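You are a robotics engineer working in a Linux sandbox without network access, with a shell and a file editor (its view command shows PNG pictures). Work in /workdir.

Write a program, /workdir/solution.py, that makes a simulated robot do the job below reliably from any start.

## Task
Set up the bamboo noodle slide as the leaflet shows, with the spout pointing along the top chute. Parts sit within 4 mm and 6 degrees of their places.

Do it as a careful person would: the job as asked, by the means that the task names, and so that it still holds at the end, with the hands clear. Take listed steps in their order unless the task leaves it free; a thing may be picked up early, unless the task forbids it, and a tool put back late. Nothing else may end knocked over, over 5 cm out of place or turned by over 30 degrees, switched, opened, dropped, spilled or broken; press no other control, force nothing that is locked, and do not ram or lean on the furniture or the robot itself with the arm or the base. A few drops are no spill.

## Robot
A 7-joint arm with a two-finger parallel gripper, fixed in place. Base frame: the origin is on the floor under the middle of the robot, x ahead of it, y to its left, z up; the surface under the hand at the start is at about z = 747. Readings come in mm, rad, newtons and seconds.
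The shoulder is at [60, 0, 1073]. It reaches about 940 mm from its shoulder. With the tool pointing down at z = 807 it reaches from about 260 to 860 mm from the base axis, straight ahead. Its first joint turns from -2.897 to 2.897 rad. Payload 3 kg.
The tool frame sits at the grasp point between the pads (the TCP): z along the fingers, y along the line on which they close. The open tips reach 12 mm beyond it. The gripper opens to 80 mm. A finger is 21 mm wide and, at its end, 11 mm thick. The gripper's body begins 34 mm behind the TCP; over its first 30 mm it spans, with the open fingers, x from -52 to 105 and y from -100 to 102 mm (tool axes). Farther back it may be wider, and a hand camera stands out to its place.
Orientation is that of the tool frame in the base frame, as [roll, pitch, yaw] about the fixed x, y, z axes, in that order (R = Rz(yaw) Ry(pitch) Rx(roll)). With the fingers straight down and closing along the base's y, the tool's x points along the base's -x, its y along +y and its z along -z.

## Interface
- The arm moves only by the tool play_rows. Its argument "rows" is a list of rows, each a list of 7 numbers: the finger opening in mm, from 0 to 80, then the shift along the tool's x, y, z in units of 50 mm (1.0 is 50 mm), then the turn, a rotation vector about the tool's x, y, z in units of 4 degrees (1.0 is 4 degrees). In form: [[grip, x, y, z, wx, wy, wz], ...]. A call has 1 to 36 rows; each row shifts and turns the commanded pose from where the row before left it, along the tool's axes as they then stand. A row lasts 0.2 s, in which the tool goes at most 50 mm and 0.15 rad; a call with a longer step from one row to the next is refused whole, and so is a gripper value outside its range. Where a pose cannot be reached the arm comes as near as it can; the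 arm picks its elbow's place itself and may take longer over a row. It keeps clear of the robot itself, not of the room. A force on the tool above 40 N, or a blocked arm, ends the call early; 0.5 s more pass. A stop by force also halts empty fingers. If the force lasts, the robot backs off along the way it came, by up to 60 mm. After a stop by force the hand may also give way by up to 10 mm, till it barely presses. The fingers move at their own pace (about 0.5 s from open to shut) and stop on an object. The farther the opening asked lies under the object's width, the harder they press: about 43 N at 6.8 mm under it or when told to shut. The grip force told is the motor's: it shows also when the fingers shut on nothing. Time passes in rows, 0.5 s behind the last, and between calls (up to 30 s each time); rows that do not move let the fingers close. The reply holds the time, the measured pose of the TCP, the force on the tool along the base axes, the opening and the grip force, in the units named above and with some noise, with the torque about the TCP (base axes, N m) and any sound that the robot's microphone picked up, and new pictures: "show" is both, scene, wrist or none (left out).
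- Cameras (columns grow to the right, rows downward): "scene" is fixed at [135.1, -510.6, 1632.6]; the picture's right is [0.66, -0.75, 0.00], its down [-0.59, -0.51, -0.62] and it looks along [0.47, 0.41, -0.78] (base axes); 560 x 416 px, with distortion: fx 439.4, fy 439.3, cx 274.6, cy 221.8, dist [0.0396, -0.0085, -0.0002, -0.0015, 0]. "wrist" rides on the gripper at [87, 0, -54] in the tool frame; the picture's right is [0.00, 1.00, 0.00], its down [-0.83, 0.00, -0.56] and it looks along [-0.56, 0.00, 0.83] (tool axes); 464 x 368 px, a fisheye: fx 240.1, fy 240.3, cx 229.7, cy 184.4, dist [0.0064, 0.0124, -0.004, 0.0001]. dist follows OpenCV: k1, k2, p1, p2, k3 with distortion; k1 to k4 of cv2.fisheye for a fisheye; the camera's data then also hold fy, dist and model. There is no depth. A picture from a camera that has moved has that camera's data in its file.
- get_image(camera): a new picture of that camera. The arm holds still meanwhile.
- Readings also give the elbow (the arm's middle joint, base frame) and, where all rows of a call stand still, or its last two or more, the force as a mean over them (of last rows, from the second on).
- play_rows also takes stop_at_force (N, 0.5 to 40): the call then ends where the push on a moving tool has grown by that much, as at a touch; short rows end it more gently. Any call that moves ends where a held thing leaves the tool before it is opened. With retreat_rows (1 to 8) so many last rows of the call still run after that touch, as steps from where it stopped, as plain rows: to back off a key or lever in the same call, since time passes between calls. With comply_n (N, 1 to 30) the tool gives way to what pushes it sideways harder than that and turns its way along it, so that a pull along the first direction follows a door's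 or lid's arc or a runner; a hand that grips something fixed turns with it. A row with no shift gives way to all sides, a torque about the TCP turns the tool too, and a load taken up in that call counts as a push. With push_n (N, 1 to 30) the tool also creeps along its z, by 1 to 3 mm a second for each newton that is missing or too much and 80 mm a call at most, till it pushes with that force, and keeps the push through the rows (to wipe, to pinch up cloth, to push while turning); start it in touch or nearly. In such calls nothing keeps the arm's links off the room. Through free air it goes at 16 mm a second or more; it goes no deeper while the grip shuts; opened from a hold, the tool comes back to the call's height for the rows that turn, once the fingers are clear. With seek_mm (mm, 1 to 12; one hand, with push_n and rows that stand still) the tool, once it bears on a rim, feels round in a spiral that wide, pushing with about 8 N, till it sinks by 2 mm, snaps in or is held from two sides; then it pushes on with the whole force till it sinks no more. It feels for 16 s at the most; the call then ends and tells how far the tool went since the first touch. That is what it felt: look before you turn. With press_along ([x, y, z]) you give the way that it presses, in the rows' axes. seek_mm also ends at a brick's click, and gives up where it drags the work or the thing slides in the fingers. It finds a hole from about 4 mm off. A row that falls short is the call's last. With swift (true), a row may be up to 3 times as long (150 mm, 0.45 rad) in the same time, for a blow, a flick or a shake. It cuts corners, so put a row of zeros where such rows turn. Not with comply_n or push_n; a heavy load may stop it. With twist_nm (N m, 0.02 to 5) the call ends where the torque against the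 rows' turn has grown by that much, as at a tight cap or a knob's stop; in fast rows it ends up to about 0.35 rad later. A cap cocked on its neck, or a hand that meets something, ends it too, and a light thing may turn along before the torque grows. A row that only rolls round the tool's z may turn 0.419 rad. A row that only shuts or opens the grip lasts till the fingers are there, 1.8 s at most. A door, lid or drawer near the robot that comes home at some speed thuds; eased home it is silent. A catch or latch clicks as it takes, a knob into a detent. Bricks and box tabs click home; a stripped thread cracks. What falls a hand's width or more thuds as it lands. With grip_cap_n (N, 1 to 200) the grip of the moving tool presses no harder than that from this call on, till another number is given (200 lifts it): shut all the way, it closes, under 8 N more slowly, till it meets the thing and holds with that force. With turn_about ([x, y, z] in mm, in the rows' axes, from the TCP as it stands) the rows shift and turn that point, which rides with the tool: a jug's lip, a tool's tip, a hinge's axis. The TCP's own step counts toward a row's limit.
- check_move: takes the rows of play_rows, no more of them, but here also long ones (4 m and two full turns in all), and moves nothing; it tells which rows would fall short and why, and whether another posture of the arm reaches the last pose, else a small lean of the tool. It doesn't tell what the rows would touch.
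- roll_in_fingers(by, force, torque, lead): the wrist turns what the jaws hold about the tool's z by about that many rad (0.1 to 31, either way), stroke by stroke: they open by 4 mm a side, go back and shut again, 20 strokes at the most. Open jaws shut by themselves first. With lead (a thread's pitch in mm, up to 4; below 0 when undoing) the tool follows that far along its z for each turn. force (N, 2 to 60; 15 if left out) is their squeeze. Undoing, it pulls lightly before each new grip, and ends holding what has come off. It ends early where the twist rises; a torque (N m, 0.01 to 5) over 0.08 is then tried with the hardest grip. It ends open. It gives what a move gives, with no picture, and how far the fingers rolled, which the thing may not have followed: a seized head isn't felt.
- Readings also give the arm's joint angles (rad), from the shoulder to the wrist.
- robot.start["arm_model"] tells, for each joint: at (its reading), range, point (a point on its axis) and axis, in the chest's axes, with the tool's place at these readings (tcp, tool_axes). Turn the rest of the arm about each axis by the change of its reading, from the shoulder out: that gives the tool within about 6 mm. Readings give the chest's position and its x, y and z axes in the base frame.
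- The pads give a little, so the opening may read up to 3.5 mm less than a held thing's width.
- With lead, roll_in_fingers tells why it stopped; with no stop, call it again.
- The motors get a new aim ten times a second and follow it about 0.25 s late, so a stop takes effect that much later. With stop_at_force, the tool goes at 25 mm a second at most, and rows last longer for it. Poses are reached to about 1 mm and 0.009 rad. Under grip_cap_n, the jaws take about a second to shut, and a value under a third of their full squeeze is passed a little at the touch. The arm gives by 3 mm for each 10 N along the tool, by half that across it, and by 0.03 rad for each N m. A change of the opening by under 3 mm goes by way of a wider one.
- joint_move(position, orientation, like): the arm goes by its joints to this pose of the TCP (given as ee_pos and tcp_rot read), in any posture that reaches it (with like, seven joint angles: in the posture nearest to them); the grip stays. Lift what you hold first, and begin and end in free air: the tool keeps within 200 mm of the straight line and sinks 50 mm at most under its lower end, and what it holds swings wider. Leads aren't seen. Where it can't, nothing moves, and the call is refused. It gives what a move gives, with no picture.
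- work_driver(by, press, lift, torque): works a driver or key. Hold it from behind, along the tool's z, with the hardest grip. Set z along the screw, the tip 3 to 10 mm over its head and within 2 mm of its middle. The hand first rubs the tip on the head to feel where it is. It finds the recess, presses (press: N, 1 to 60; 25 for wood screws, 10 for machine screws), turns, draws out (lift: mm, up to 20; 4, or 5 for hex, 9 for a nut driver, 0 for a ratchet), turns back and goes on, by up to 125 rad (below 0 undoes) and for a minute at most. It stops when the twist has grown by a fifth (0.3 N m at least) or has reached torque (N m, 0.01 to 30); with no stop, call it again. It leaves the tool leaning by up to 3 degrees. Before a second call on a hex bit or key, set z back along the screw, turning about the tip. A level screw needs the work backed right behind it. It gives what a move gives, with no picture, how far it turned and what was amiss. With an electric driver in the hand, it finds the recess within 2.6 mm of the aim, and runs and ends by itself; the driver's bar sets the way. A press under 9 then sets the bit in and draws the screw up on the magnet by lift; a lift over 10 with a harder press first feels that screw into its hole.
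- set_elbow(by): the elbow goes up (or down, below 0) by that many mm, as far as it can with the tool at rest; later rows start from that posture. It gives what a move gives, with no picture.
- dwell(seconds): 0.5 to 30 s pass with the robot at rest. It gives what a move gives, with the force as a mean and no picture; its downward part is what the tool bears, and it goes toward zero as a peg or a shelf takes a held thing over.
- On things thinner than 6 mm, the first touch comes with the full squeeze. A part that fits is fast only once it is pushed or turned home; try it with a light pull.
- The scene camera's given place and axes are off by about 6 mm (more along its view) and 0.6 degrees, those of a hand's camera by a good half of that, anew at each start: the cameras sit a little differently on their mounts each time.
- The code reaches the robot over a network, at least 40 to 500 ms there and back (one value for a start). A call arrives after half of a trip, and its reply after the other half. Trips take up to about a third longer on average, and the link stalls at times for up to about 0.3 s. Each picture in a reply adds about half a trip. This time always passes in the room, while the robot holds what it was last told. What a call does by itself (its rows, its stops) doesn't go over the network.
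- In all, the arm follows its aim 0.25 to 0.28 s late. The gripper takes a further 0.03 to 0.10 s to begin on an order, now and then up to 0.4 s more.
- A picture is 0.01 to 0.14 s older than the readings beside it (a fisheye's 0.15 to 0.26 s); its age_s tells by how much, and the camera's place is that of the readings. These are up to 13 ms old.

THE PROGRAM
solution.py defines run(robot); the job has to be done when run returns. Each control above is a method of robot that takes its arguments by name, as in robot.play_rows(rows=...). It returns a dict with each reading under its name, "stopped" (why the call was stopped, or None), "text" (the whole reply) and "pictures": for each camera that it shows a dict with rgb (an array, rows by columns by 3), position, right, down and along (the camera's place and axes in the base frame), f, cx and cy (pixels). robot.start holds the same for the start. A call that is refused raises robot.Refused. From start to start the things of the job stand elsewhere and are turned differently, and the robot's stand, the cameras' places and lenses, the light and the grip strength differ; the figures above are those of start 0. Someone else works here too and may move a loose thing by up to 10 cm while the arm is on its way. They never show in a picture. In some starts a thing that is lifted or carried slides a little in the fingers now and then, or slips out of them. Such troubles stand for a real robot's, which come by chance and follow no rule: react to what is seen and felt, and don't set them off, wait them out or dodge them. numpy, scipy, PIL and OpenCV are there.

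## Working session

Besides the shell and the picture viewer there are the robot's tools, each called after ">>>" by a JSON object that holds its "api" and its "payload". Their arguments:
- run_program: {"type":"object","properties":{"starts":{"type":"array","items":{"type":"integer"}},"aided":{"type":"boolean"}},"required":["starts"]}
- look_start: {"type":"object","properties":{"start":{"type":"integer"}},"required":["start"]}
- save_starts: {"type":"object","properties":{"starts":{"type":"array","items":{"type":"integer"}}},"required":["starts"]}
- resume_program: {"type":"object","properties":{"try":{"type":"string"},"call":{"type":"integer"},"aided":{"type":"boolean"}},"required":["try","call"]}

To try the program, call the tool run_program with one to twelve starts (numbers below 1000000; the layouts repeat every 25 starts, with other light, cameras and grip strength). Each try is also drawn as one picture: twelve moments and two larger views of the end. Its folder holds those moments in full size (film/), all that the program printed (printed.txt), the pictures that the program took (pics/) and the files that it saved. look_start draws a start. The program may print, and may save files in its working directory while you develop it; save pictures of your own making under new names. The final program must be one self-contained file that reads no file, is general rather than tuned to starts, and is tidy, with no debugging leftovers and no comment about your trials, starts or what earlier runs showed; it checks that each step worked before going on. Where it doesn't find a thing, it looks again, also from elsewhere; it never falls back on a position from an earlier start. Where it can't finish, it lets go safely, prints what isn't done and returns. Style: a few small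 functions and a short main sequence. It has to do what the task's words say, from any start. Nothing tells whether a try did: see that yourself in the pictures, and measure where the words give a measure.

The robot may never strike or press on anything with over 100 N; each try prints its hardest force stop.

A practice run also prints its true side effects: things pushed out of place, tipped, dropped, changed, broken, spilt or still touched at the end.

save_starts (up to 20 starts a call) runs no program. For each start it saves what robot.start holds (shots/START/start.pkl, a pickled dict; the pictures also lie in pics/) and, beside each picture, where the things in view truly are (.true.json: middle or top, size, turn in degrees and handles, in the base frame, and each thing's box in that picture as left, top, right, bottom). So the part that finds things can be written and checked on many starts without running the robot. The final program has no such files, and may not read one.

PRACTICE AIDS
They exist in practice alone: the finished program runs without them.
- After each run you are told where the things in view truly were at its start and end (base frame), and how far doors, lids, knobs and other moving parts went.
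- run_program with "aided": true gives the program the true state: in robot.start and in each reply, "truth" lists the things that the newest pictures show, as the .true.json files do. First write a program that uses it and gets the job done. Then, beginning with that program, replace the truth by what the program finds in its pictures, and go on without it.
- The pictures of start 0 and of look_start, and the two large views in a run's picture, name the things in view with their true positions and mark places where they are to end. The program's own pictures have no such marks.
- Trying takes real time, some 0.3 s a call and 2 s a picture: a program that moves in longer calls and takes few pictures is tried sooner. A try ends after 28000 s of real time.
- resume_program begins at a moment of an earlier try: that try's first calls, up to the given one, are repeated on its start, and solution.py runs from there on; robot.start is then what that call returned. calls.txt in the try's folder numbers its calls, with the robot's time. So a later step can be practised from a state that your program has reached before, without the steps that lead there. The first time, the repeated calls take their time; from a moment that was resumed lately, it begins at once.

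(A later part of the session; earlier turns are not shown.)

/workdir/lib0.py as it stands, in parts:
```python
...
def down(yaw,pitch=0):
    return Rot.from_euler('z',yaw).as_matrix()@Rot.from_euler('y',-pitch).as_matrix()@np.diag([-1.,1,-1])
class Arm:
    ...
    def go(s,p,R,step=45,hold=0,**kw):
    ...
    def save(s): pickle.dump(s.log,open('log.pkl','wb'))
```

View /workdir/v/a.png

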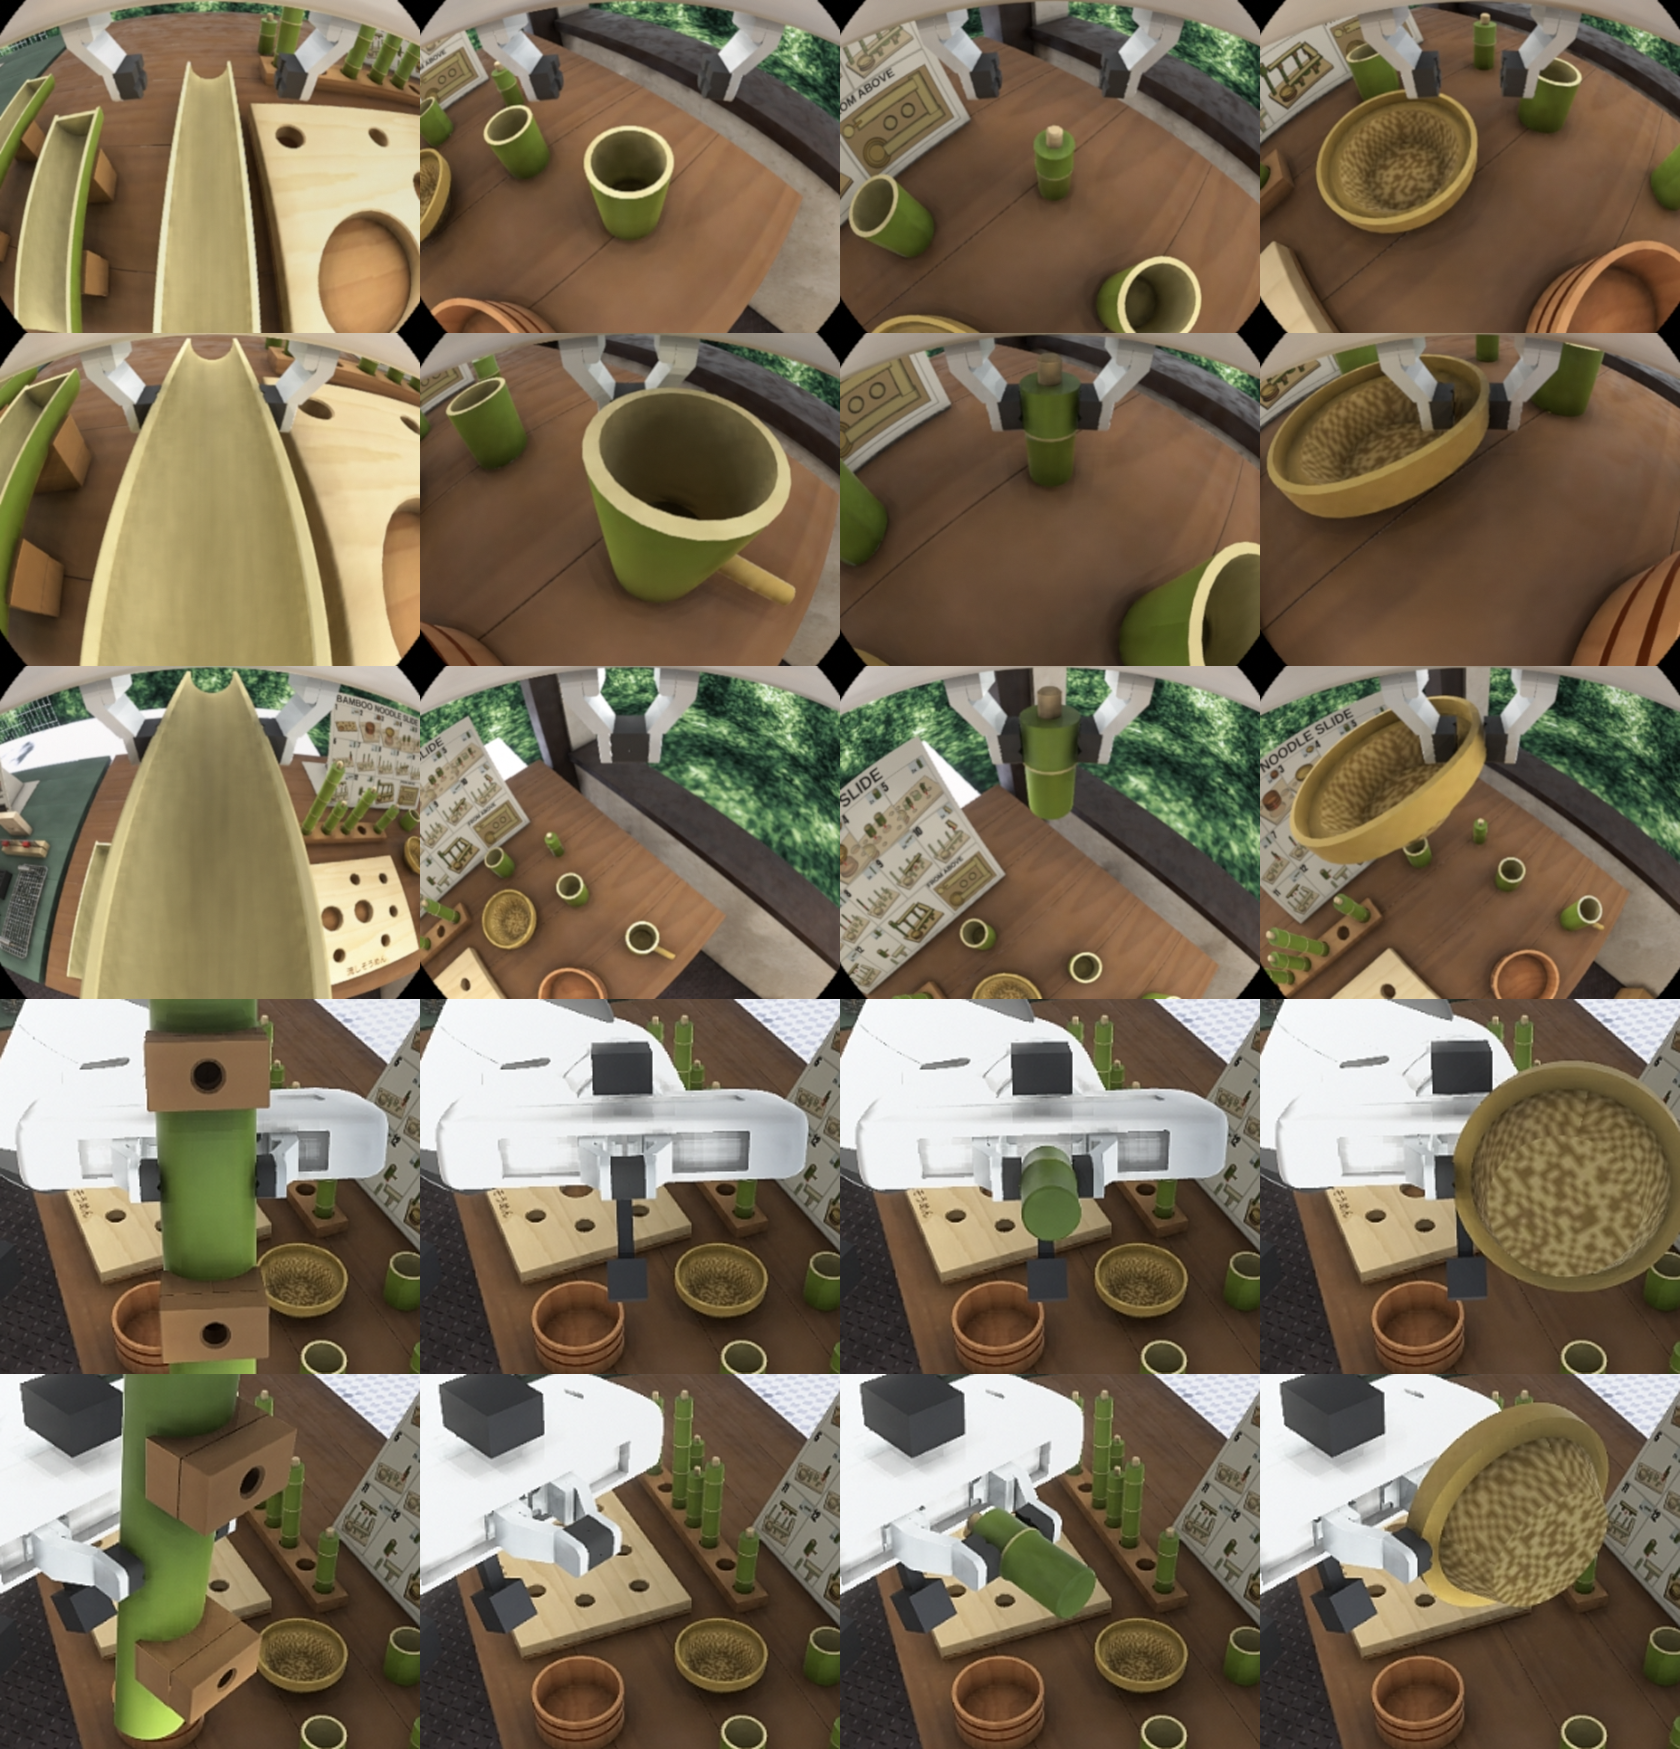

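```bash
cd /workdir; cat lib0.py > solution.py; cat >> solution.py <<'E'
SURVEY=[(0,-60,1010,0,-15),(-400,0,1040,0,-15),(-200,110,1060,-60,-10),(0,150,1070,0,0),(200,90,1060,70,-10),(400,20,1040,0,-15),(60,0,1010,80,-10),(20,-10,900,100,-15),(-20,-10,900,-80,-15)]
def run(robot):
    a=Arm(robot)
    a.log.append(robot.start)
    b=[t for t in robot.start['truth'] if t['name']=='socket board'][0]
    y=np.radians(b['yaw']);c,s=np.cos(y),np.sin(y)
    for i,(x,yy,z,yaw,pitch) in enumerate(SURVEY):
        p=[b['centre'][0]+c*x-s*yy,b['centre'][1]+s*x+c*yy,z]
        if i==8: a.go([p[0],p[1],z+20],down(y+np.pi/2))
        a.go(p,down(y+np.pi/2+np.radians(yaw),np.radians(pitch)),hold=1,show='both' if i==5 else 'wrist')
    a.save()
E
sed -i 's/^        print(.go.*/        if np.linalg.norm(p1-p)>8 or s.last["stopped"]: print("off",p,p1,s.last["stopped"])/' solution.py
```

```text
(no output)
```

>>> {"api": "run_program", "payload": {"starts": [0,1,2,3,4,5,6,7,9,14,17,24], "aided": true}}

```text
start 0: the program ran to its end; ended at 32 s after 10 calls; force stops 0; side effects: none; picture: runs/008_start0/film.png
truly, at the start (base frame, mm): socket board middle [591.0, 0.0, 760.0], turned -90.0 degrees; shortest bamboo post middle [861.0, 4.0, 782.0], turned -39.0 degrees; shortest bamboo post middle [776.0, -233.0, 782.0], turned -169.0 degrees; short bamboo post middle [759.0, 0.0, 809.0], turned -90.0 degrees; short bamboo post middle [760.0, -168.0, 809.0], turned -90.0 degrees; tall bamboo post middle [758.0, 168.0, 832.0], turned -90.0 degrees; tall bamboo post middle [759.0, -56.0, 832.0], turned -90.0 degrees; tallest bamboo post middle [759.0, 56.0, 857.0], turned -90.0 degrees; long bamboo chute middle [581.0, 264.0, 777.0], turned 2.0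 degrees; short bamboo chute middle [608.0, 343.0, 776.0], turned -180.0 degrees; long bamboo chute middle [660.0, 414.0, 777.0], turned 179.0 degrees; bamboo dipping cup middle [768.0, -383.0, 774.0], turned -85.0 degrees; bamboo dipping cup middle [620.0, -421.0, 774.0], turned 9.0 degrees; bamboo spout cup middle [498.0, -430.0, 786.0], turned -83.0 degrees; small cedar tub middle [521.0, -293.0, 772.0], turned -114.0 degrees; woven noodle sieve middle [678.0, -278.0, 768.0], turned -93.0 degrees
truly, at the end (base frame, mm): socket board middle [591.0, 0.0, 760.0], turned -90.0 degrees; shortest bamboo post middle [861.0, 4.0, 782.0], turned -39.0 degrees; shortest bamboo post middle [776.0, -233.0, 782.0], turned -169.0 degrees; short bamboo post middle [759.0, 0.0, 809.0], turned -90.0 degrees; short bamboo post middle [760.0, -168.0, 809.0], turned -90.0 degrees; tall bamboo post middle [758.0, 168.0, 832.0], turned -90.0 degrees; tall bamboo post middle [759.0, -56.0, 832.0], turned -90.0 degrees; tallest bamboo post middle [759.0, 56.0, 857.0], turned -90.0 degrees; long bamboo chute middle [581.0, 264.0, 777.0], turned 2.0 degrees; short bamboo chute middle [608.0, 343.0, 776.0], turned -180.0 degrees; long bamboo chute middle [660.0, 414.0, 777.0], turned 179.0 degrees; bamboo dipping cup middle [768.0, -383.0, 774.0], turned -85.0 degrees; bamboo dipping cup middle [620.0, -421.0, 774.0], turned 9.0 degrees; bamboo spout cup middle [498.0, -430.0, 786.0], turned -83.0 degrees; small cedar tub middle [521.0, -293.0, 772.0], turned -114.0 degrees; woven noodle sieve middle [678.0, -278.0, 768.0], turned -93.0 degrees

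start 1: the program ran to its end; ended at 31 s after 10 calls; force stops 0; side effects: none; picture: runs/008_start1/film.png
truly, at the start (base frame, mm): socket board middle [384.0, 407.0, 760.0], turned -47.0 degrees; shortest bamboo post middle [547.0, 712.0, 782.0], turned 79.0 degrees; shortest bamboo post middle [536.0, 616.0, 782.0], turned -128.0 degrees; short bamboo post middle [516.0, 535.0, 809.0], turned -42.0 degrees; short bamboo post middle [640.0, 421.0, 809.0], turned -42.0 degrees; tall bamboo post middle [392.0, 648.0, 832.0], turned -42.0 degrees; tall bamboo post middle [557.0, 497.0, 832.0], turned -42.0 degrees; tallest bamboo post middle [475.0, 572.0, 857.0], turned -42.0 degrees; long bamboo chute middle [239.0, 623.0, 777.0], turned 43.0 degrees; short bamboo chute middle [182.0, 668.0, 776.0], turned -136.0 degrees; long bamboo chute middle [143.0, 734.0, 777.0], turned 43.0 degrees; bamboo dipping cup middle [629.0, 16.0, 774.0], turned -43.0 degrees; bamboo dipping cup middle [823.0, 149.0, 774.0], turned 23.0 degrees; bamboo spout cup middle [716.0, 64.0, 786.0], turned -12.0 degrees; small cedar tub middle [593.0, 199.0, 772.0], turned -40.0 degrees; woven noodle sieve middle [710.0, 297.0, 768.0], turned -117.0 degrees
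truly, at the end (base frame, mm): socket board middle [384.0, 407.0, 760.0], turned -47.0 degrees; shortest bamboo post middle [547.0, 712.0, 782.0], turned 79.0 degrees; shortest bamboo post middle [536.0, 616.0, 782.0], turned -128.0 degrees; short bamboo post middle [516.0, 535.0, 809.0], turned -42.0 degrees; short bamboo post middle [640.0, 421.0, 809.0], turned -42.0 degrees; tall bamboo post middle [392.0, 648.0, 832.0], turned -42.0 degrees; tall bamboo post middle [557.0, 497.0, 832.0], turned -42.0 degrees; tallest bamboo post middle [475.0, 572.0, 857.0], turned -42.0 degrees; long bamboo chute middle [239.0, 623.0, 777.0], turned 43.0 degrees; short bamboo chute middle [182.0, 668.0, 776.0], turned -136.0 degrees; long bamboo chute middle [143.0, 734.0, 777.0], turned 43.0 degrees; bamboo dipping cup middle [629.0, 16.0, 774.0], turned -43.0 degrees; bamboo dipping cup middle [823.0, 149.0, 774.0], turned 23.0 degrees; bamboo spout cup middle [716.0, 64.0, 786.0], turned -12.0 degrees; small cedar tub middle [593.0, 199.0, 772.0], turned -40.0 degrees; post holder middle [516.0, 535.0, 757.0], turned -42.0 degrees

start 2: the program ran to its end; ended at 28 s after 10 calls; force stops 0; side effects: none; picture: runs/008_start2/film.png
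truly, at the start (base frame, mm): socket board middle [371.0, 442.0, 760.0], turned -45.0 degrees; shortest bamboo post middle [581.0, 569.0, 782.0], turned 149.0 degrees; shortest bamboo post middle [526.0, 687.0, 782.0], turned -28.0 degrees; short bamboo post middle [496.0, 567.0, 809.0], turned -45.0 degrees; short bamboo post middle [615.0, 448.0, 809.0], turned -45.0 degrees; tall bamboo post middle [378.0, 686.0, 832.0], turned -45.0 degrees; tall bamboo post middle [536.0, 528.0, 832.0], turned -45.0 degrees; tallest bamboo post middle [457.0, 607.0, 857.0], turned -45.0 degrees; long bamboo chute middle [261.0, 706.0, 777.0], turned -134.0 degrees; short bamboo chute middle [66.0, 682.0, 776.0], turned 39.0 degrees; long bamboo chute middle [28.0, 799.0, 777.0], turned 51.0 degrees; bamboo dipping cup middle [823.0, 265.0, 774.0], turned 2.0 degrees; bamboo dipping cup middle [769.0, 138.0, 774.0], turned -169.0 degrees; bamboo spout cup middle [726.0, 372.0, 786.0], turned -49.0 degrees; small cedar tub middle [552.0, 178.0, 772.0], turned 159.0 degrees; woven noodle sieve middle [638.0, 304.0, 768.0], turned -35.0 degrees
truly, at the end (base frame, mm): socket board middle [371.0, 442.0, 760.0], turned -45.0 degrees; shortest bamboo post middle [581.0, 569.0, 782.0], turned 149.0 degrees; shortest bamboo post middle [526.0, 687.0, 782.0], turned -28.0 degrees; short bamboo post middle [496.0, 567.0, 809.0], turned -45.0 degrees; short bamboo post middle [615.0, 448.0, 809.0], turned -45.0 degrees; tall bamboo post middle [378.0, 686.0, 832.0], turned -45.0 degrees; tall bamboo post middle [536.0, 528.0, 832.0], turned -45.0 degrees; tallest bamboo post middle [457.0, 607.0, 857.0], turned -45.0 degrees; long bamboo chute middle [261.0, 706.0, 777.0], turned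 -134.0 degrees; short bamboo chute middle [66.0, 682.0, 776.0], turned 39.0 degrees; long bamboo chute middle [28.0, 799.0, 777.0], turned 51.0 degrees; bamboo dipping cup middle [823.0, 265.0, 774.0], turned 2.0 degrees; bamboo dipping cup middle [769.0, 138.0, 774.0], turned -169.0 degrees; bamboo spout cup middle [726.0, 372.0, 786.0], turned -49.0 degrees; small cedar tub middle [552.0, 178.0, 772.0], turned 159.0 degrees; woven noodle sieve middle [638.0, 304.0, 768.0], turned -35.0 degrees

start 3: the program ran to its end; ended at 27 s after 10 calls; force stops 0; side effects: none; picture: runs/008_start3/film.png
truly, at the start (base frame, mm): socket board middle [559.0, 165.0, 760.0], turned -88.0 degrees; shortest bamboo post middle [748.0, 382.0, 782.0], turned -16.0 degrees; shortest bamboo post middle [776.0, -124.0, 782.0], turned -43.0 degrees; short bamboo post middle [742.0, 136.0, 809.0], turned -94.0 degrees; short bamboo post middle [729.0, -32.0, 809.0], turned -94.0 degrees; tall bamboo post middle [755.0, 303.0, 832.0], turned -94.0 degrees; tall bamboo post middle [738.0, 80.0, 832.0], turned -94.0 degrees; tallest bamboo post middle [747.0, 192.0, 857.0], turned -94.0 degrees; long bamboo chute middle [563.0, 435.0, 777.0], turned -2.0 degrees; short bamboo chute middle [631.0, 657.0, 776.0], turned -27.0 degrees; long bamboo chute middle [650.0, 548.0, 777.0], turned 179.0 degrees; bamboo dipping cup middle [533.0, -283.0, 774.0], turned -152.0 degrees; bamboo dipping cup middle [455.0, -267.0, 774.0], turned 83.0 degrees; bamboo spout cup middle [699.0, -367.0, 786.0], turned -95.0 degrees; small cedar tub middle [486.0, -138.0, 772.0], turned -60.0 degrees; woven noodle sieve middle [671.0, -164.0, 768.0], turned -100.0 degrees
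truly, at the end (base frame, mm): socket board middle [559.0, 165.0, 760.0], turned -88.0 degrees; shortest bamboo post middle [748.0, 382.0, 782.0], turned -16.0 degrees; shortest bamboo post middle [776.0, -124.0, 782.0], turned -43.0 degrees; short bamboo post middle [742.0, 136.0, 809.0], turned -94.0 degrees; short bamboo post middle [729.0, -32.0, 809.0], turned -94.0 degrees; tall bamboo post middle [755.0, 303.0, 832.0], turned -94.0 degrees; tall bamboo post middle [738.0, 80.0, 832.0], turned -94.0 degrees; tallest bamboo post middle [747.0, 192.0, 857.0], turned -94.0 degrees; long bamboo chute middle [563.0, 435.0, 777.0], turned -2.0 degrees; short bamboo chute middle [631.0, 657.0, 776.0], turned -27.0 degrees; long bamboo chute middle [650.0, 548.0, 777.0], turned 179.0 degrees; bamboo dipping cup middle [533.0, -283.0, 774.0], turned -152.0 degrees; bamboo dipping cup middle [455.0, -267.0, 774.0], turned 83.0 degrees; bamboo spout cup middle [699.0, -367.0, 786.0], turned -95.0 degrees; small cedar tub middle [486.0, -138.0, 772.0], turned -60.0 degrees; woven noodle sieve middle [671.0, -164.0, 768.0], turned -100.0 degrees

start 4: the program ran to its end; ended at 26 s after 10 calls; force stops 0; side effects: none; picture: runs/008_start4/film.png
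truly, at the start (base frame, mm): socket board middle [270.0, 405.0, 760.0], turned -45.0 degrees; shortest bamboo post middle [447.0, 596.0, 782.0], turned 40.0 degrees; shortest bamboo post middle [624.0, 331.0, 782.0], turned -133.0 degrees; short bamboo post middle [390.0, 532.0, 809.0], turned -45.0 degrees; short bamboo post middle [509.0, 413.0, 809.0], turned -45.0 degrees; tall bamboo post middle [272.0, 651.0, 832.0], turned -45.0 degrees; tall bamboo post middle [430.0, 492.0, 832.0], turned -45.0 degrees; tallest bamboo post middle [351.0, 571.0, 857.0], turned -45.0 degrees; long bamboo chute middle [87.0, 617.0, 777.0], turned 38.0 degrees; short bamboo chute middle [312.0, 810.0, 776.0], turned 125.0 degrees; long bamboo chute middle [0.0, 690.0, 777.0], turned -128.0 degrees; bamboo dipping cup middle [722.0, 205.0, 774.0], turned 46.0 degrees; bamboo dipping cup middle [627.0, 119.0, 774.0], turned 3.0 degrees; bamboo spout cup middle [558.0, 23.0, 786.0], turned -130.0 degrees; small cedar tub middle [429.0, 125.0, 772.0], turned -56.0 degrees; woven noodle sieve middle [571.0, 257.0, 768.0], turned -46.0 degrees
truly, at the end (base frame, mm): socket board middle [270.0, 405.0, 760.0], turned -45.0 degrees; shortest bamboo post middle [447.0, 596.0, 782.0], turned 40.0 degrees; short bamboo post middle [390.0, 532.0, 809.0], turned -45.0 degrees; short bamboo post middle [509.0, 413.0, 809.0], turned -45.0 degrees; tall bamboo post middle [272.0, 651.0, 832.0], turned -45.0 degrees; tall bamboo post middle [430.0, 492.0, 832.0], turned -45.0 degrees; tallest bamboo post middle [351.0, 571.0, 857.0], turned -45.0 degrees; long bamboo chute middle [87.0, 617.0, 777.0], turned 38.0 degrees; short bamboo chute middle [312.0, 810.0, 776.0], turned 125.0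 degrees; long bamboo chute middle [0.0, 690.0, 777.0], turned -128.0 degrees; bamboo dipping cup middle [627.0, 119.0, 774.0], turned 3.0 degrees; bamboo spout cup middle [558.0, 23.0, 786.0], turned -130.0 degrees; small cedar tub middle [429.0, 125.0, 772.0], turned -56.0 degrees; woven noodle sieve middle [571.0, 257.0, 768.0], turned -46.0 degrees; post holder middle [390.0, 532.0, 757.0], turned -45.0 degrees

start 5: the program ran to its end; ended at 31 s after 10 calls; force stops 0; side effects: none; picture: runs/008_start5/film.png
truly, at the start (base frame, mm): socket board middle [251.0, 416.0, 760.0], turned -42.0 degrees; shortest bamboo post middle [347.0, 726.0, 782.0], turned -105.0 degrees; shortest bamboo post middle [717.0, 212.0, 782.0], turned 65.0 degrees; short bamboo post middle [413.0, 547.0, 809.0], turned -44.0 degrees; short bamboo post middle [533.0, 430.0, 809.0], turned -44.0 degrees; tall bamboo post middle [293.0, 665.0, 832.0], turned -44.0 degrees; tall bamboo post middle [453.0, 508.0, 832.0], turned -44.0 degrees; tallest bamboo post middle [373.0, 586.0, 857.0], turned -44.0 degrees; long bamboo chute middle [98.0, 610.0, 777.0], turned 45.0 degrees; short bamboo chute middle [-6.0, 655.0, 776.0], turned -129.0 degrees; long bamboo chute middle [-68.0, 757.0, 777.0], turned -138.0 degrees; bamboo dipping cup middle [620.0, 158.0, 774.0], turned 117.0 degrees; bamboo dipping cup middle [670.0, 336.0, 774.0], turned 43.0 degrees; bamboo spout cup middle [584.0, 49.0, 786.0], turned -6.0 degrees; small cedar tub middle [428.0, 144.0, 772.0], turned -67.0 degrees; woven noodle sieve middle [552.0, 280.0, 768.0], turned -36.0 degrees
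truly, at the end (base frame, mm): socket board middle [251.0, 416.0, 760.0], turned -42.0 degrees; shortest bamboo post middle [347.0, 726.0, 782.0], turned -105.0 degrees; shortest bamboo post middle [717.0, 212.0, 782.0], turned 65.0 degrees; short bamboo post middle [413.0, 547.0, 809.0], turned -44.0 degrees; short bamboo post middle [533.0, 430.0, 809.0], turned -44.0 degrees; tall bamboo post middle [293.0, 665.0, 832.0], turned -44.0 degrees; tall bamboo post middle [453.0, 508.0, 832.0], turned -44.0 degrees; tallest bamboo post middle [373.0, 586.0, 857.0], turned -44.0 degrees; long bamboo chute middle [98.0, 610.0, 777.0], turned 45.0 degrees; short bamboo chute middle [-6.0, 655.0, 776.0], turned -129.0 degrees; long bamboo chute middle [-68.0, 757.0, 777.0], turned -138.0 degrees; bamboo dipping cup middle [620.0, 158.0, 774.0], turned 117.0 degrees; bamboo dipping cup middle [670.0, 336.0, 774.0], turned 43.0 degrees; bamboo spout cup middle [584.0, 49.0, 786.0], turned -6.0 degrees; small cedar tub middle [428.0, 144.0, 772.0], turned -67.0 degrees; woven noodle sieve middle [552.0, 280.0, 768.0], turned -36.0 degrees

start 6: the program ran to its end; ended at 30 s after 10 calls; force stops 0; side effects: none; picture: runs/008_start6/film.png
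truly, at the start (base frame, mm): socket board middle [378.0, 367.0, 760.0], turned -45.0 degrees; shortest bamboo post middle [308.0, 632.0, 782.0], turned 164.0 degrees; shortest bamboo post middle [581.0, 573.0, 782.0], turned -92.0 degrees; short bamboo post middle [496.0, 496.0, 809.0], turned -45.0 degrees; short bamboo post middle [615.0, 378.0, 809.0], turned -45.0 degrees; tall bamboo post middle [378.0, 615.0, 832.0], turned -45.0 degrees; tall bamboo post middle [536.0, 457.0, 832.0], turned -45.0 degrees; tallest bamboo post middle [457.0, 536.0, 857.0], turned -45.0 degrees; long bamboo chute middle [85.0, 815.0, 777.0], turned 51.0 degrees; short bamboo chute middle [123.0, 558.0, 776.0], turned -162.0 degrees; long bamboo chute middle [71.0, 680.0, 777.0], turned -133.0 degrees; bamboo dipping cup middle [637.0, 65.0, 774.0], turned 120.0 degrees; bamboo dipping cup middle [727.0, 295.0, 774.0], turned -147.0 degrees; bamboo spout cup middle [777.0, 183.0, 786.0], turned -42.0 degrees; small cedar tub middle [508.0, 109.0, 772.0], turned -47.0 degrees; woven noodle sieve middle [649.0, 229.0, 768.0], turned -44.0 degrees
truly, at the end (base frame, mm): socket board middle [378.0, 367.0, 760.0], turned -45.0 degrees; shortest bamboo post middle [308.0, 632.0, 782.0], turned 164.0 degrees; shortest bamboo post middle [581.0, 573.0, 782.0], turned -92.0 degrees; short bamboo post middle [496.0, 496.0, 809.0], turned -45.0 degrees; short bamboo post middle [615.0, 378.0, 809.0], turned -45.0 degrees; tall bamboo post middle [378.0, 615.0, 832.0], turned -45.0 degrees; tall bamboo post middle [536.0, 457.0, 832.0], turned -45.0 degrees; tallest bamboo post middle [457.0, 536.0, 857.0], turned -45.0 degrees; long bamboo chute middle [85.0, 815.0, 777.0],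 turned 51.0 degrees; short bamboo chute middle [123.0, 558.0, 776.0], turned -162.0 degrees; long bamboo chute middle [71.0, 680.0, 777.0], turned -133.0 degrees; bamboo dipping cup middle [637.0, 65.0, 774.0], turned 120.0 degrees; bamboo dipping cup middle [727.0, 295.0, 774.0], turned -147.0 degrees; bamboo spout cup middle [777.0, 183.0, 786.0], turned -42.0 degrees; small cedar tub middle [508.0, 109.0, 772.0], turned -47.0 degrees; woven noodle sieve middle [649.0, 229.0, 768.0], turned -44.0 degrees

start 7: the program ran to its end; ended at 30 s after 10 calls; force stops 0; side effects: none; picture: runs/008_start7/film.png
truly, at the start (base frame, mm): socket board middle [370.0, 456.0, 760.0], turned -47.0 degrees; shortest bamboo post middle [580.0, 671.0, 782.0], turned 98.0 degrees; shortest bamboo post middle [483.0, 678.0, 782.0], turned 105.0 degrees; short bamboo post middle [496.0, 567.0, 809.0], turned -45.0 degrees; short bamboo post middle [615.0, 448.0, 809.0], turned -45.0 degrees; tall bamboo post middle [378.0, 686.0, 832.0], turned -45.0 degrees; tall bamboo post middle [536.0, 527.0, 832.0], turned -45.0 degrees; tallest bamboo post middle [457.0, 607.0, 857.0], turned -45.0 degrees; long bamboo chute middle [200.0, 646.0, 777.0], turned 48.0 degrees; short bamboo chute middle [141.0, 700.0, 776.0], turned -137.0 degrees; long bamboo chute middle [39.0, 797.0, 777.0], turned -168.0 degrees; bamboo dipping cup middle [662.0, 136.0, 774.0], turned 139.0 degrees; bamboo dipping cup middle [741.0, 118.0, 774.0], turned -134.0 degrees; bamboo spout cup middle [803.0, 200.0, 786.0], turned -47.0 degrees; small cedar tub middle [519.0, 173.0, 772.0], turned 73.0 degrees; woven noodle sieve middle [638.0, 282.0, 768.0], turned 17.0 degrees
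truly, at the end (base frame, mm): socket board middle [370.0, 456.0, 760.0], turned -47.0 degrees; shortest bamboo post middle [580.0, 671.0, 782.0], turned 98.0 degrees; shortest bamboo post middle [483.0, 678.0, 782.0], turned 105.0 degrees; short bamboo post middle [496.0, 567.0, 809.0], turned -45.0 degrees; short bamboo post middle [615.0, 448.0, 809.0], turned -45.0 degrees; tall bamboo post middle [378.0, 686.0, 832.0], turned -45.0 degrees; tall bamboo post middle [536.0, 527.0, 832.0], turned -45.0 degrees; tallest bamboo post middle [457.0, 607.0, 857.0], turned -45.0 degrees; long bamboo chute middle [200.0, 646.0, 777.0], turned 48.0 degrees; short bamboo chute middle [141.0, 700.0, 776.0], turned -137.0 degrees; long bamboo chute middle [39.0, 797.0, 777.0], turned -168.0 degrees; bamboo dipping cup middle [662.0, 136.0, 774.0], turned 139.0 degrees; bamboo dipping cup middle [741.0, 118.0, 774.0], turned -134.0 degrees; bamboo spout cup middle [803.0, 200.0, 786.0], turned -47.0 degrees; small cedar tub middle [519.0, 173.0, 772.0], turned 73.0 degrees; woven noodle sieve middle [638.0, 282.0, 768.0], turned 17.0 degrees

start 9: the program ran to its end; ended at 27 s after 10 calls; force stops 0; side effects: none; picture: runs/008_start9/film.png
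truly, at the start (base frame, mm): socket board middle [436.0, 441.0, 760.0], turned -42.0 degrees; shortest bamboo post middle [386.0, 798.0, 782.0], turned 90.0 degrees; shortest bamboo post middle [604.0, 635.0, 782.0], turned -17.0 degrees; short bamboo post middle [567.0, 567.0, 809.0], turned -45.0 degrees; short bamboo post middle [686.0, 448.0, 809.0], turned -45.0 degrees; tall bamboo post middle [448.0, 686.0, 832.0], turned -45.0 degrees; tall bamboo post middle [607.0, 527.0, 832.0], turned -45.0 degrees; tallest bamboo post middle [528.0, 607.0, 857.0], turned -45.0 degrees; long bamboo chute middle [274.0, 645.0, 777.0], turned 45.0 degrees; short bamboo chute middle [230.0, 701.0, 776.0], turned -131.0 degrees; long bamboo chute middle [178.0, 812.0, 777.0], turned 48.0 degrees; bamboo dipping cup middle [725.0, 24.0, 774.0], turned -94.0 degrees; bamboo dipping cup middle [824.0, 84.0, 774.0], turned -165.0 degrees; bamboo spout cup middle [806.0, 242.0, 786.0], turned 30.0 degrees; small cedar tub middle [625.0, 173.0, 772.0], turned 102.0 degrees; woven noodle sieve middle [711.0, 301.0, 768.0], turned -45.0 degrees
truly, at the end (base frame, mm): socket board middle [436.0, 441.0, 760.0], turned -42.0 degrees; shortest bamboo post middle [386.0, 798.0, 782.0], turned 90.0 degrees; shortest bamboo post middle [604.0, 635.0, 782.0], turned -17.0 degrees; short bamboo post middle [567.0, 567.0, 809.0], turned -45.0 degrees; short bamboo post middle [686.0, 448.0, 809.0], turned -45.0 degrees; tall bamboo post middle [448.0, 686.0, 832.0], turned -45.0 degrees; tall bamboo post middle [607.0, 527.0, 832.0], turned -45.0 degrees; tallest bamboo post middle [528.0, 607.0, 857.0], turned -45.0 degrees; long bamboo chute middle [274.0, 645.0, 777.0], turned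 45.0 degrees; short bamboo chute middle [230.0, 701.0, 776.0], turned -131.0 degrees; long bamboo chute middle [178.0, 812.0, 777.0], turned 48.0 degrees; bamboo dipping cup middle [725.0, 24.0, 774.0], turned -94.0 degrees; bamboo dipping cup middle [824.0, 84.0, 774.0], turned -165.0 degrees; bamboo spout cup middle [806.0, 242.0, 786.0], turned 30.0 degrees; small cedar tub middle [625.0, 173.0, 772.0], turned 102.0 degrees; woven noodle sieve middle [711.0, 301.0, 768.0], turned -45.0 degrees

start 14: the program ran to its end; ended at 26 s after 10 calls; force stops 0; side effects: none; picture: runs/008_start14/film.png
truly, at the start (base frame, mm): socket board middle [384.0, 445.0, 760.0], turned -47.0 degrees; shortest bamboo post middle [548.0, 614.0, 782.0], turned -155.0 degrees; shortest bamboo post middle [732.0, 385.0, 782.0], turned 64.0 degrees; short bamboo post middle [496.0, 567.0, 809.0], turned -45.0 degrees; short bamboo post middle [615.0, 448.0, 809.0], turned -45.0 degrees; tall bamboo post middle [378.0, 686.0, 832.0], turned -45.0 degrees; tall bamboo post middle [536.0, 528.0, 832.0], turned -45.0 degrees; tallest bamboo post middle [457.0, 607.0, 857.0], turned -45.0 degrees; long bamboo chute middle [198.0, 641.0, 777.0], turned 51.0 degrees; short bamboo chute middle [135.0, 717.0, 776.0], turned -138.0 degrees; long bamboo chute middle [76.0, 827.0, 777.0], turned 47.0 degrees; bamboo dipping cup middle [836.0, 201.0, 774.0], turned 97.0 degrees; bamboo dipping cup middle [634.0, 1.0, 774.0], turned 67.0 degrees; bamboo spout cup middle [690.0, 86.0, 786.0], turned 36.0 degrees; small cedar tub middle [543.0, 177.0, 772.0], turned 153.0 degrees; woven noodle sieve middle [657.0, 290.0, 768.0], turned 19.0 degrees
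truly, at the end (base frame, mm): socket board middle [384.0, 445.0, 760.0], turned -47.0 degrees; shortest bamboo post middle [548.0, 614.0, 782.0], turned -155.0 degrees; shortest bamboo post middle [732.0, 385.0, 782.0], turned 64.0 degrees; short bamboo post middle [496.0, 567.0, 809.0], turned -45.0 degrees; short bamboo post middle [615.0, 448.0, 809.0], turned -45.0 degrees; tall bamboo post middle [378.0, 686.0, 832.0], turned -45.0 degrees; tall bamboo post middle [536.0, 528.0, 832.0], turned -45.0 degrees; tallest bamboo post middle [457.0, 607.0, 857.0], turned -45.0 degrees; long bamboo chute middle [198.0, 641.0, 777.0], turned 51.0 degrees; short bamboo chute middle [135.0, 717.0, 776.0], turned -138.0 degrees; long bamboo chute middle [76.0, 827.0, 777.0], turned 47.0 degrees; bamboo dipping cup middle [836.0, 201.0, 774.0], turned 97.0 degrees; bamboo dipping cup middle [634.0, 1.0, 774.0], turned 67.0 degrees; bamboo spout cup middle [690.0, 86.0, 786.0], turned 36.0 degrees; small cedar tub middle [543.0, 177.0, 772.0], turned 153.0 degrees; woven noodle sieve middle [657.0, 290.0, 768.0], turned 19.0 degrees

start 17: the program ran to its end; ended at 31 s after 10 calls; force stops 0; side effects: none; picture: runs/008_start17/film.png
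truly, at the start (base frame, mm): socket board middle [618.0, 140.0, 760.0], turned -84.0 degrees; shortest bamboo post middle [819.0, 471.0, 782.0], turned -116.0 degrees; shortest bamboo post middle [878.0, 133.0, 782.0], turned -115.0 degrees; short bamboo post middle [816.0, 148.0, 809.0], turned -90.0 degrees; short bamboo post middle [814.0, -20.0, 809.0], turned -90.0 degrees; tall bamboo post middle [817.0, 316.0, 832.0], turned -90.0 degrees; tall bamboo post middle [815.0, 92.0, 832.0], turned -90.0 degrees; tallest bamboo post middle [816.0, 204.0, 857.0], turned -90.0 degrees; long bamboo chute middle [634.0, 415.0, 777.0], turned 1.0 degrees; short bamboo chute middle [630.0, 514.0, 776.0], turned -180.0 degrees; long bamboo chute middle [712.0, 621.0, 777.0], turned 7.0 degrees; bamboo dipping cup middle [517.0, -196.0, 774.0], turned 172.0 degrees; bamboo dipping cup middle [697.0, -362.0, 774.0], turned 7.0 degrees; bamboo spout cup middle [795.0, -307.0, 786.0], turned -119.0 degrees; small cedar tub middle [616.0, -152.0, 772.0], turned -93.0 degrees; woven noodle sieve middle [755.0, -159.0, 768.0], turned 5.0 degrees
truly, at the end (base frame, mm): socket board middle [618.0, 140.0, 760.0], turned -84.0 degrees; shortest bamboo post middle [819.0, 471.0, 782.0], turned -116.0 degrees; shortest bamboo post middle [878.0, 133.0, 782.0], turned -115.0 degrees; short bamboo post middle [816.0, 148.0, 809.0], turned -90.0 degrees; short bamboo post middle [814.0, -20.0, 809.0], turned -90.0 degrees; tall bamboo post middle [817.0, 316.0, 832.0], turned -90.0 degrees; tall bamboo post middle [815.0, 92.0, 832.0], turned -90.0 degrees; tallest bamboo post middle [816.0, 204.0, 857.0], turned -90.0 degrees; long bamboo chute middle [634.0, 415.0, 777.0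], turned 1.0 degrees; short bamboo chute middle [630.0, 514.0, 776.0], turned -180.0 degrees; long bamboo chute middle [712.0, 621.0, 777.0], turned 7.0 degrees; bamboo dipping cup middle [517.0, -196.0, 774.0], turned 172.0 degrees; bamboo dipping cup middle [697.0, -362.0, 774.0], turned 7.0 degrees; bamboo spout cup middle [795.0, -307.0, 786.0], turned -119.0 degrees; small cedar tub middle [616.0, -152.0, 772.0], turned -93.0 degrees; woven noodle sieve middle [755.0, -159.0, 768.0], turned 5.0 degrees

start 24: the program ran to its end; ended at 28 s after 10 calls; force stops 0; side effects: none; picture: runs/008_start24/film.png
truly, at the start (base frame, mm): socket board middle [639.0, 8.0, 760.0], turned -90.0 degrees; shortest bamboo post middle [907.0, -44.0, 782.0], turned -94.0 degrees; shortest bamboo post middle [875.0, 17.0, 782.0], turned -154.0 degrees; short bamboo post middle [801.0, -15.0, 809.0], turned -90.0 degrees; short bamboo post middle [800.0, -183.0, 809.0], turned -90.0 degrees; tall bamboo post middle [802.0, 153.0, 832.0], turned -90.0 degrees; tall bamboo post middle [801.0, -71.0, 832.0], turned -90.0 degrees; tallest bamboo post middle [801.0, 41.0, 857.0], turned -90.0 degrees; long bamboo chute middle [715.0, 275.0, 777.0], turned 0.0 degrees; short bamboo chute middle [626.0, 347.0, 776.0], turned 177.0 degrees; long bamboo chute middle [633.0, 488.0, 777.0], turned 148.0 degrees; bamboo dipping cup middle [503.0, -487.0, 774.0], turned -84.0 degrees; bamboo dipping cup middle [719.0, -498.0, 774.0], turned 132.0 degrees; bamboo spout cup middle [606.0, -533.0, 786.0], turned -24.0 degrees; small cedar tub middle [557.0, -312.0, 772.0], turned -47.0 degrees; woven noodle sieve middle [719.0, -298.0, 768.0], turned 101.0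 degrees
truly, at the end (base frame, mm): socket board middle [639.0, 8.0, 760.0], turned -90.0 degrees; shortest bamboo post middle [907.0, -44.0, 782.0], turned -94.0 degrees; shortest bamboo post middle [875.0, 17.0, 782.0], turned -154.0 degrees; short bamboo post middle [801.0, -15.0, 809.0], turned -90.0 degrees; short bamboo post middle [800.0, -183.0, 809.0], turned -90.0 degrees; tall bamboo post middle [802.0, 153.0, 832.0], turned -90.0 degrees; tall bamboo post middle [801.0, -71.0, 832.0], turned -90.0 degrees; tallest bamboo post middle [801.0, 41.0, 857.0], turned -90.0 degrees; long bamboo chute middle [715.0, 275.0, 777.0], turned 0.0 degrees; short bamboo chute middle [626.0, 347.0, 776.0], turned 177.0 degrees; long bamboo chute middle [633.0, 488.0, 777.0], turned 148.0 degrees; bamboo dipping cup middle [503.0, -487.0, 774.0], turned -84.0 degrees; bamboo dipping cup middle [719.0, -498.0, 774.0], turned 132.0 degrees; bamboo spout cup middle [606.0, -533.0, 786.0], turned -24.0 degrees; small cedar tub middle [557.0, -312.0, 772.0], turned -47.0 degrees; woven noodle sieve middle [719.0, -298.0, 768.0], turned 101.0 degrees
```

```bash
cd /workdir
python3 - <<'E'
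import pickle,cv2,numpy as np,glob
rows=[]
for s in (1,2,6,9,17):
    L=pickle.load(open(f'runs/008_start{s}/log.pkl','rb'))
    rows.append(np.hstack([cv2.resize(L[i]['pictures']['wrist']['rgb'][::-1,::-1,::-1],(348,276),interpolation=cv2.INTER_AREA) for i in (2,3,4,5,6)]))
cv2.imwrite('v/a.png',np.vstack(rows))
for f in sorted(glob.glob('runs/008_start*/log.pkl')):
    L=pickle.load(open(f,'rb'))
    print(f,np.round([r['joint angles'][2] for r in L[1:]],1),{t['name']:(t['centre'],t['size'],t['yaw'],t['tilt']) for r in L for t in r['truth'] if t['name'] in('leaflet',)})
E
```

```text
runs/008_start0/log.pkl [-0.4 -0.1 -0.3 -0.3 -0.3 -0.5 -0.2 -0.2 -0.3] {}
runs/008_start1/log.pkl [ 0.1  0.4  0.1  0.1  0.2 -0.1  0.3  0.3  0.1] {}
runs/008_start14/log.pkl [-0.   0.2 -0.  -0.   0.  -0.2  0.2  0.1  0. ] {'leaflet': ([863.0, 458.0, 880.0], [420.0, 193.0, 265.0], -46.0, 0)}
runs/008_start17/log.pkl [-0.3 -0.1 -0.2 -0.1 -0.1 -0.3 -0.  -0.  -0.2] {}
runs/008_start2/log.pkl [ 0.1  0.3  0.1  0.1  0.2 -0.1  0.2  0.3  0.1] {}
runs/008_start24/log.pkl [-0.2  0.  -0.2 -0.2 -0.1 -0.3 -0.   0.  -0.2] {}
runs/008_start3/log.pkl [-0.1  0.1 -0.1 -0.1 -0.1 -0.3  0.1  0.1 -0. ] {}
runs/008_start4/log.pkl [ 0.3  0.4  0.3  0.2  0.1 -0.1  0.2  0.3  0.3] {}
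runs/008_start5/log.pkl [-0.1  0.1 -0.1 -0.2 -0.2 -0.4 -0.1 -0.1  0. ] {}
runs/008_start6/log.pkl [-0.1  0.1 -0.1 -0.1 -0.2 -0.4 -0.1 -0.  -0.1] {}
runs/008_start7/log.pkl [-0.2  0.  -0.1 -0.1 -0.1 -0.3  0.1  0.  -0.1] {}
runs/008_start9/log.pkl [-0.2  0.  -0.2 -0.2 -0.1 -0.3 -0.  -0.1 -0.2] {}
```

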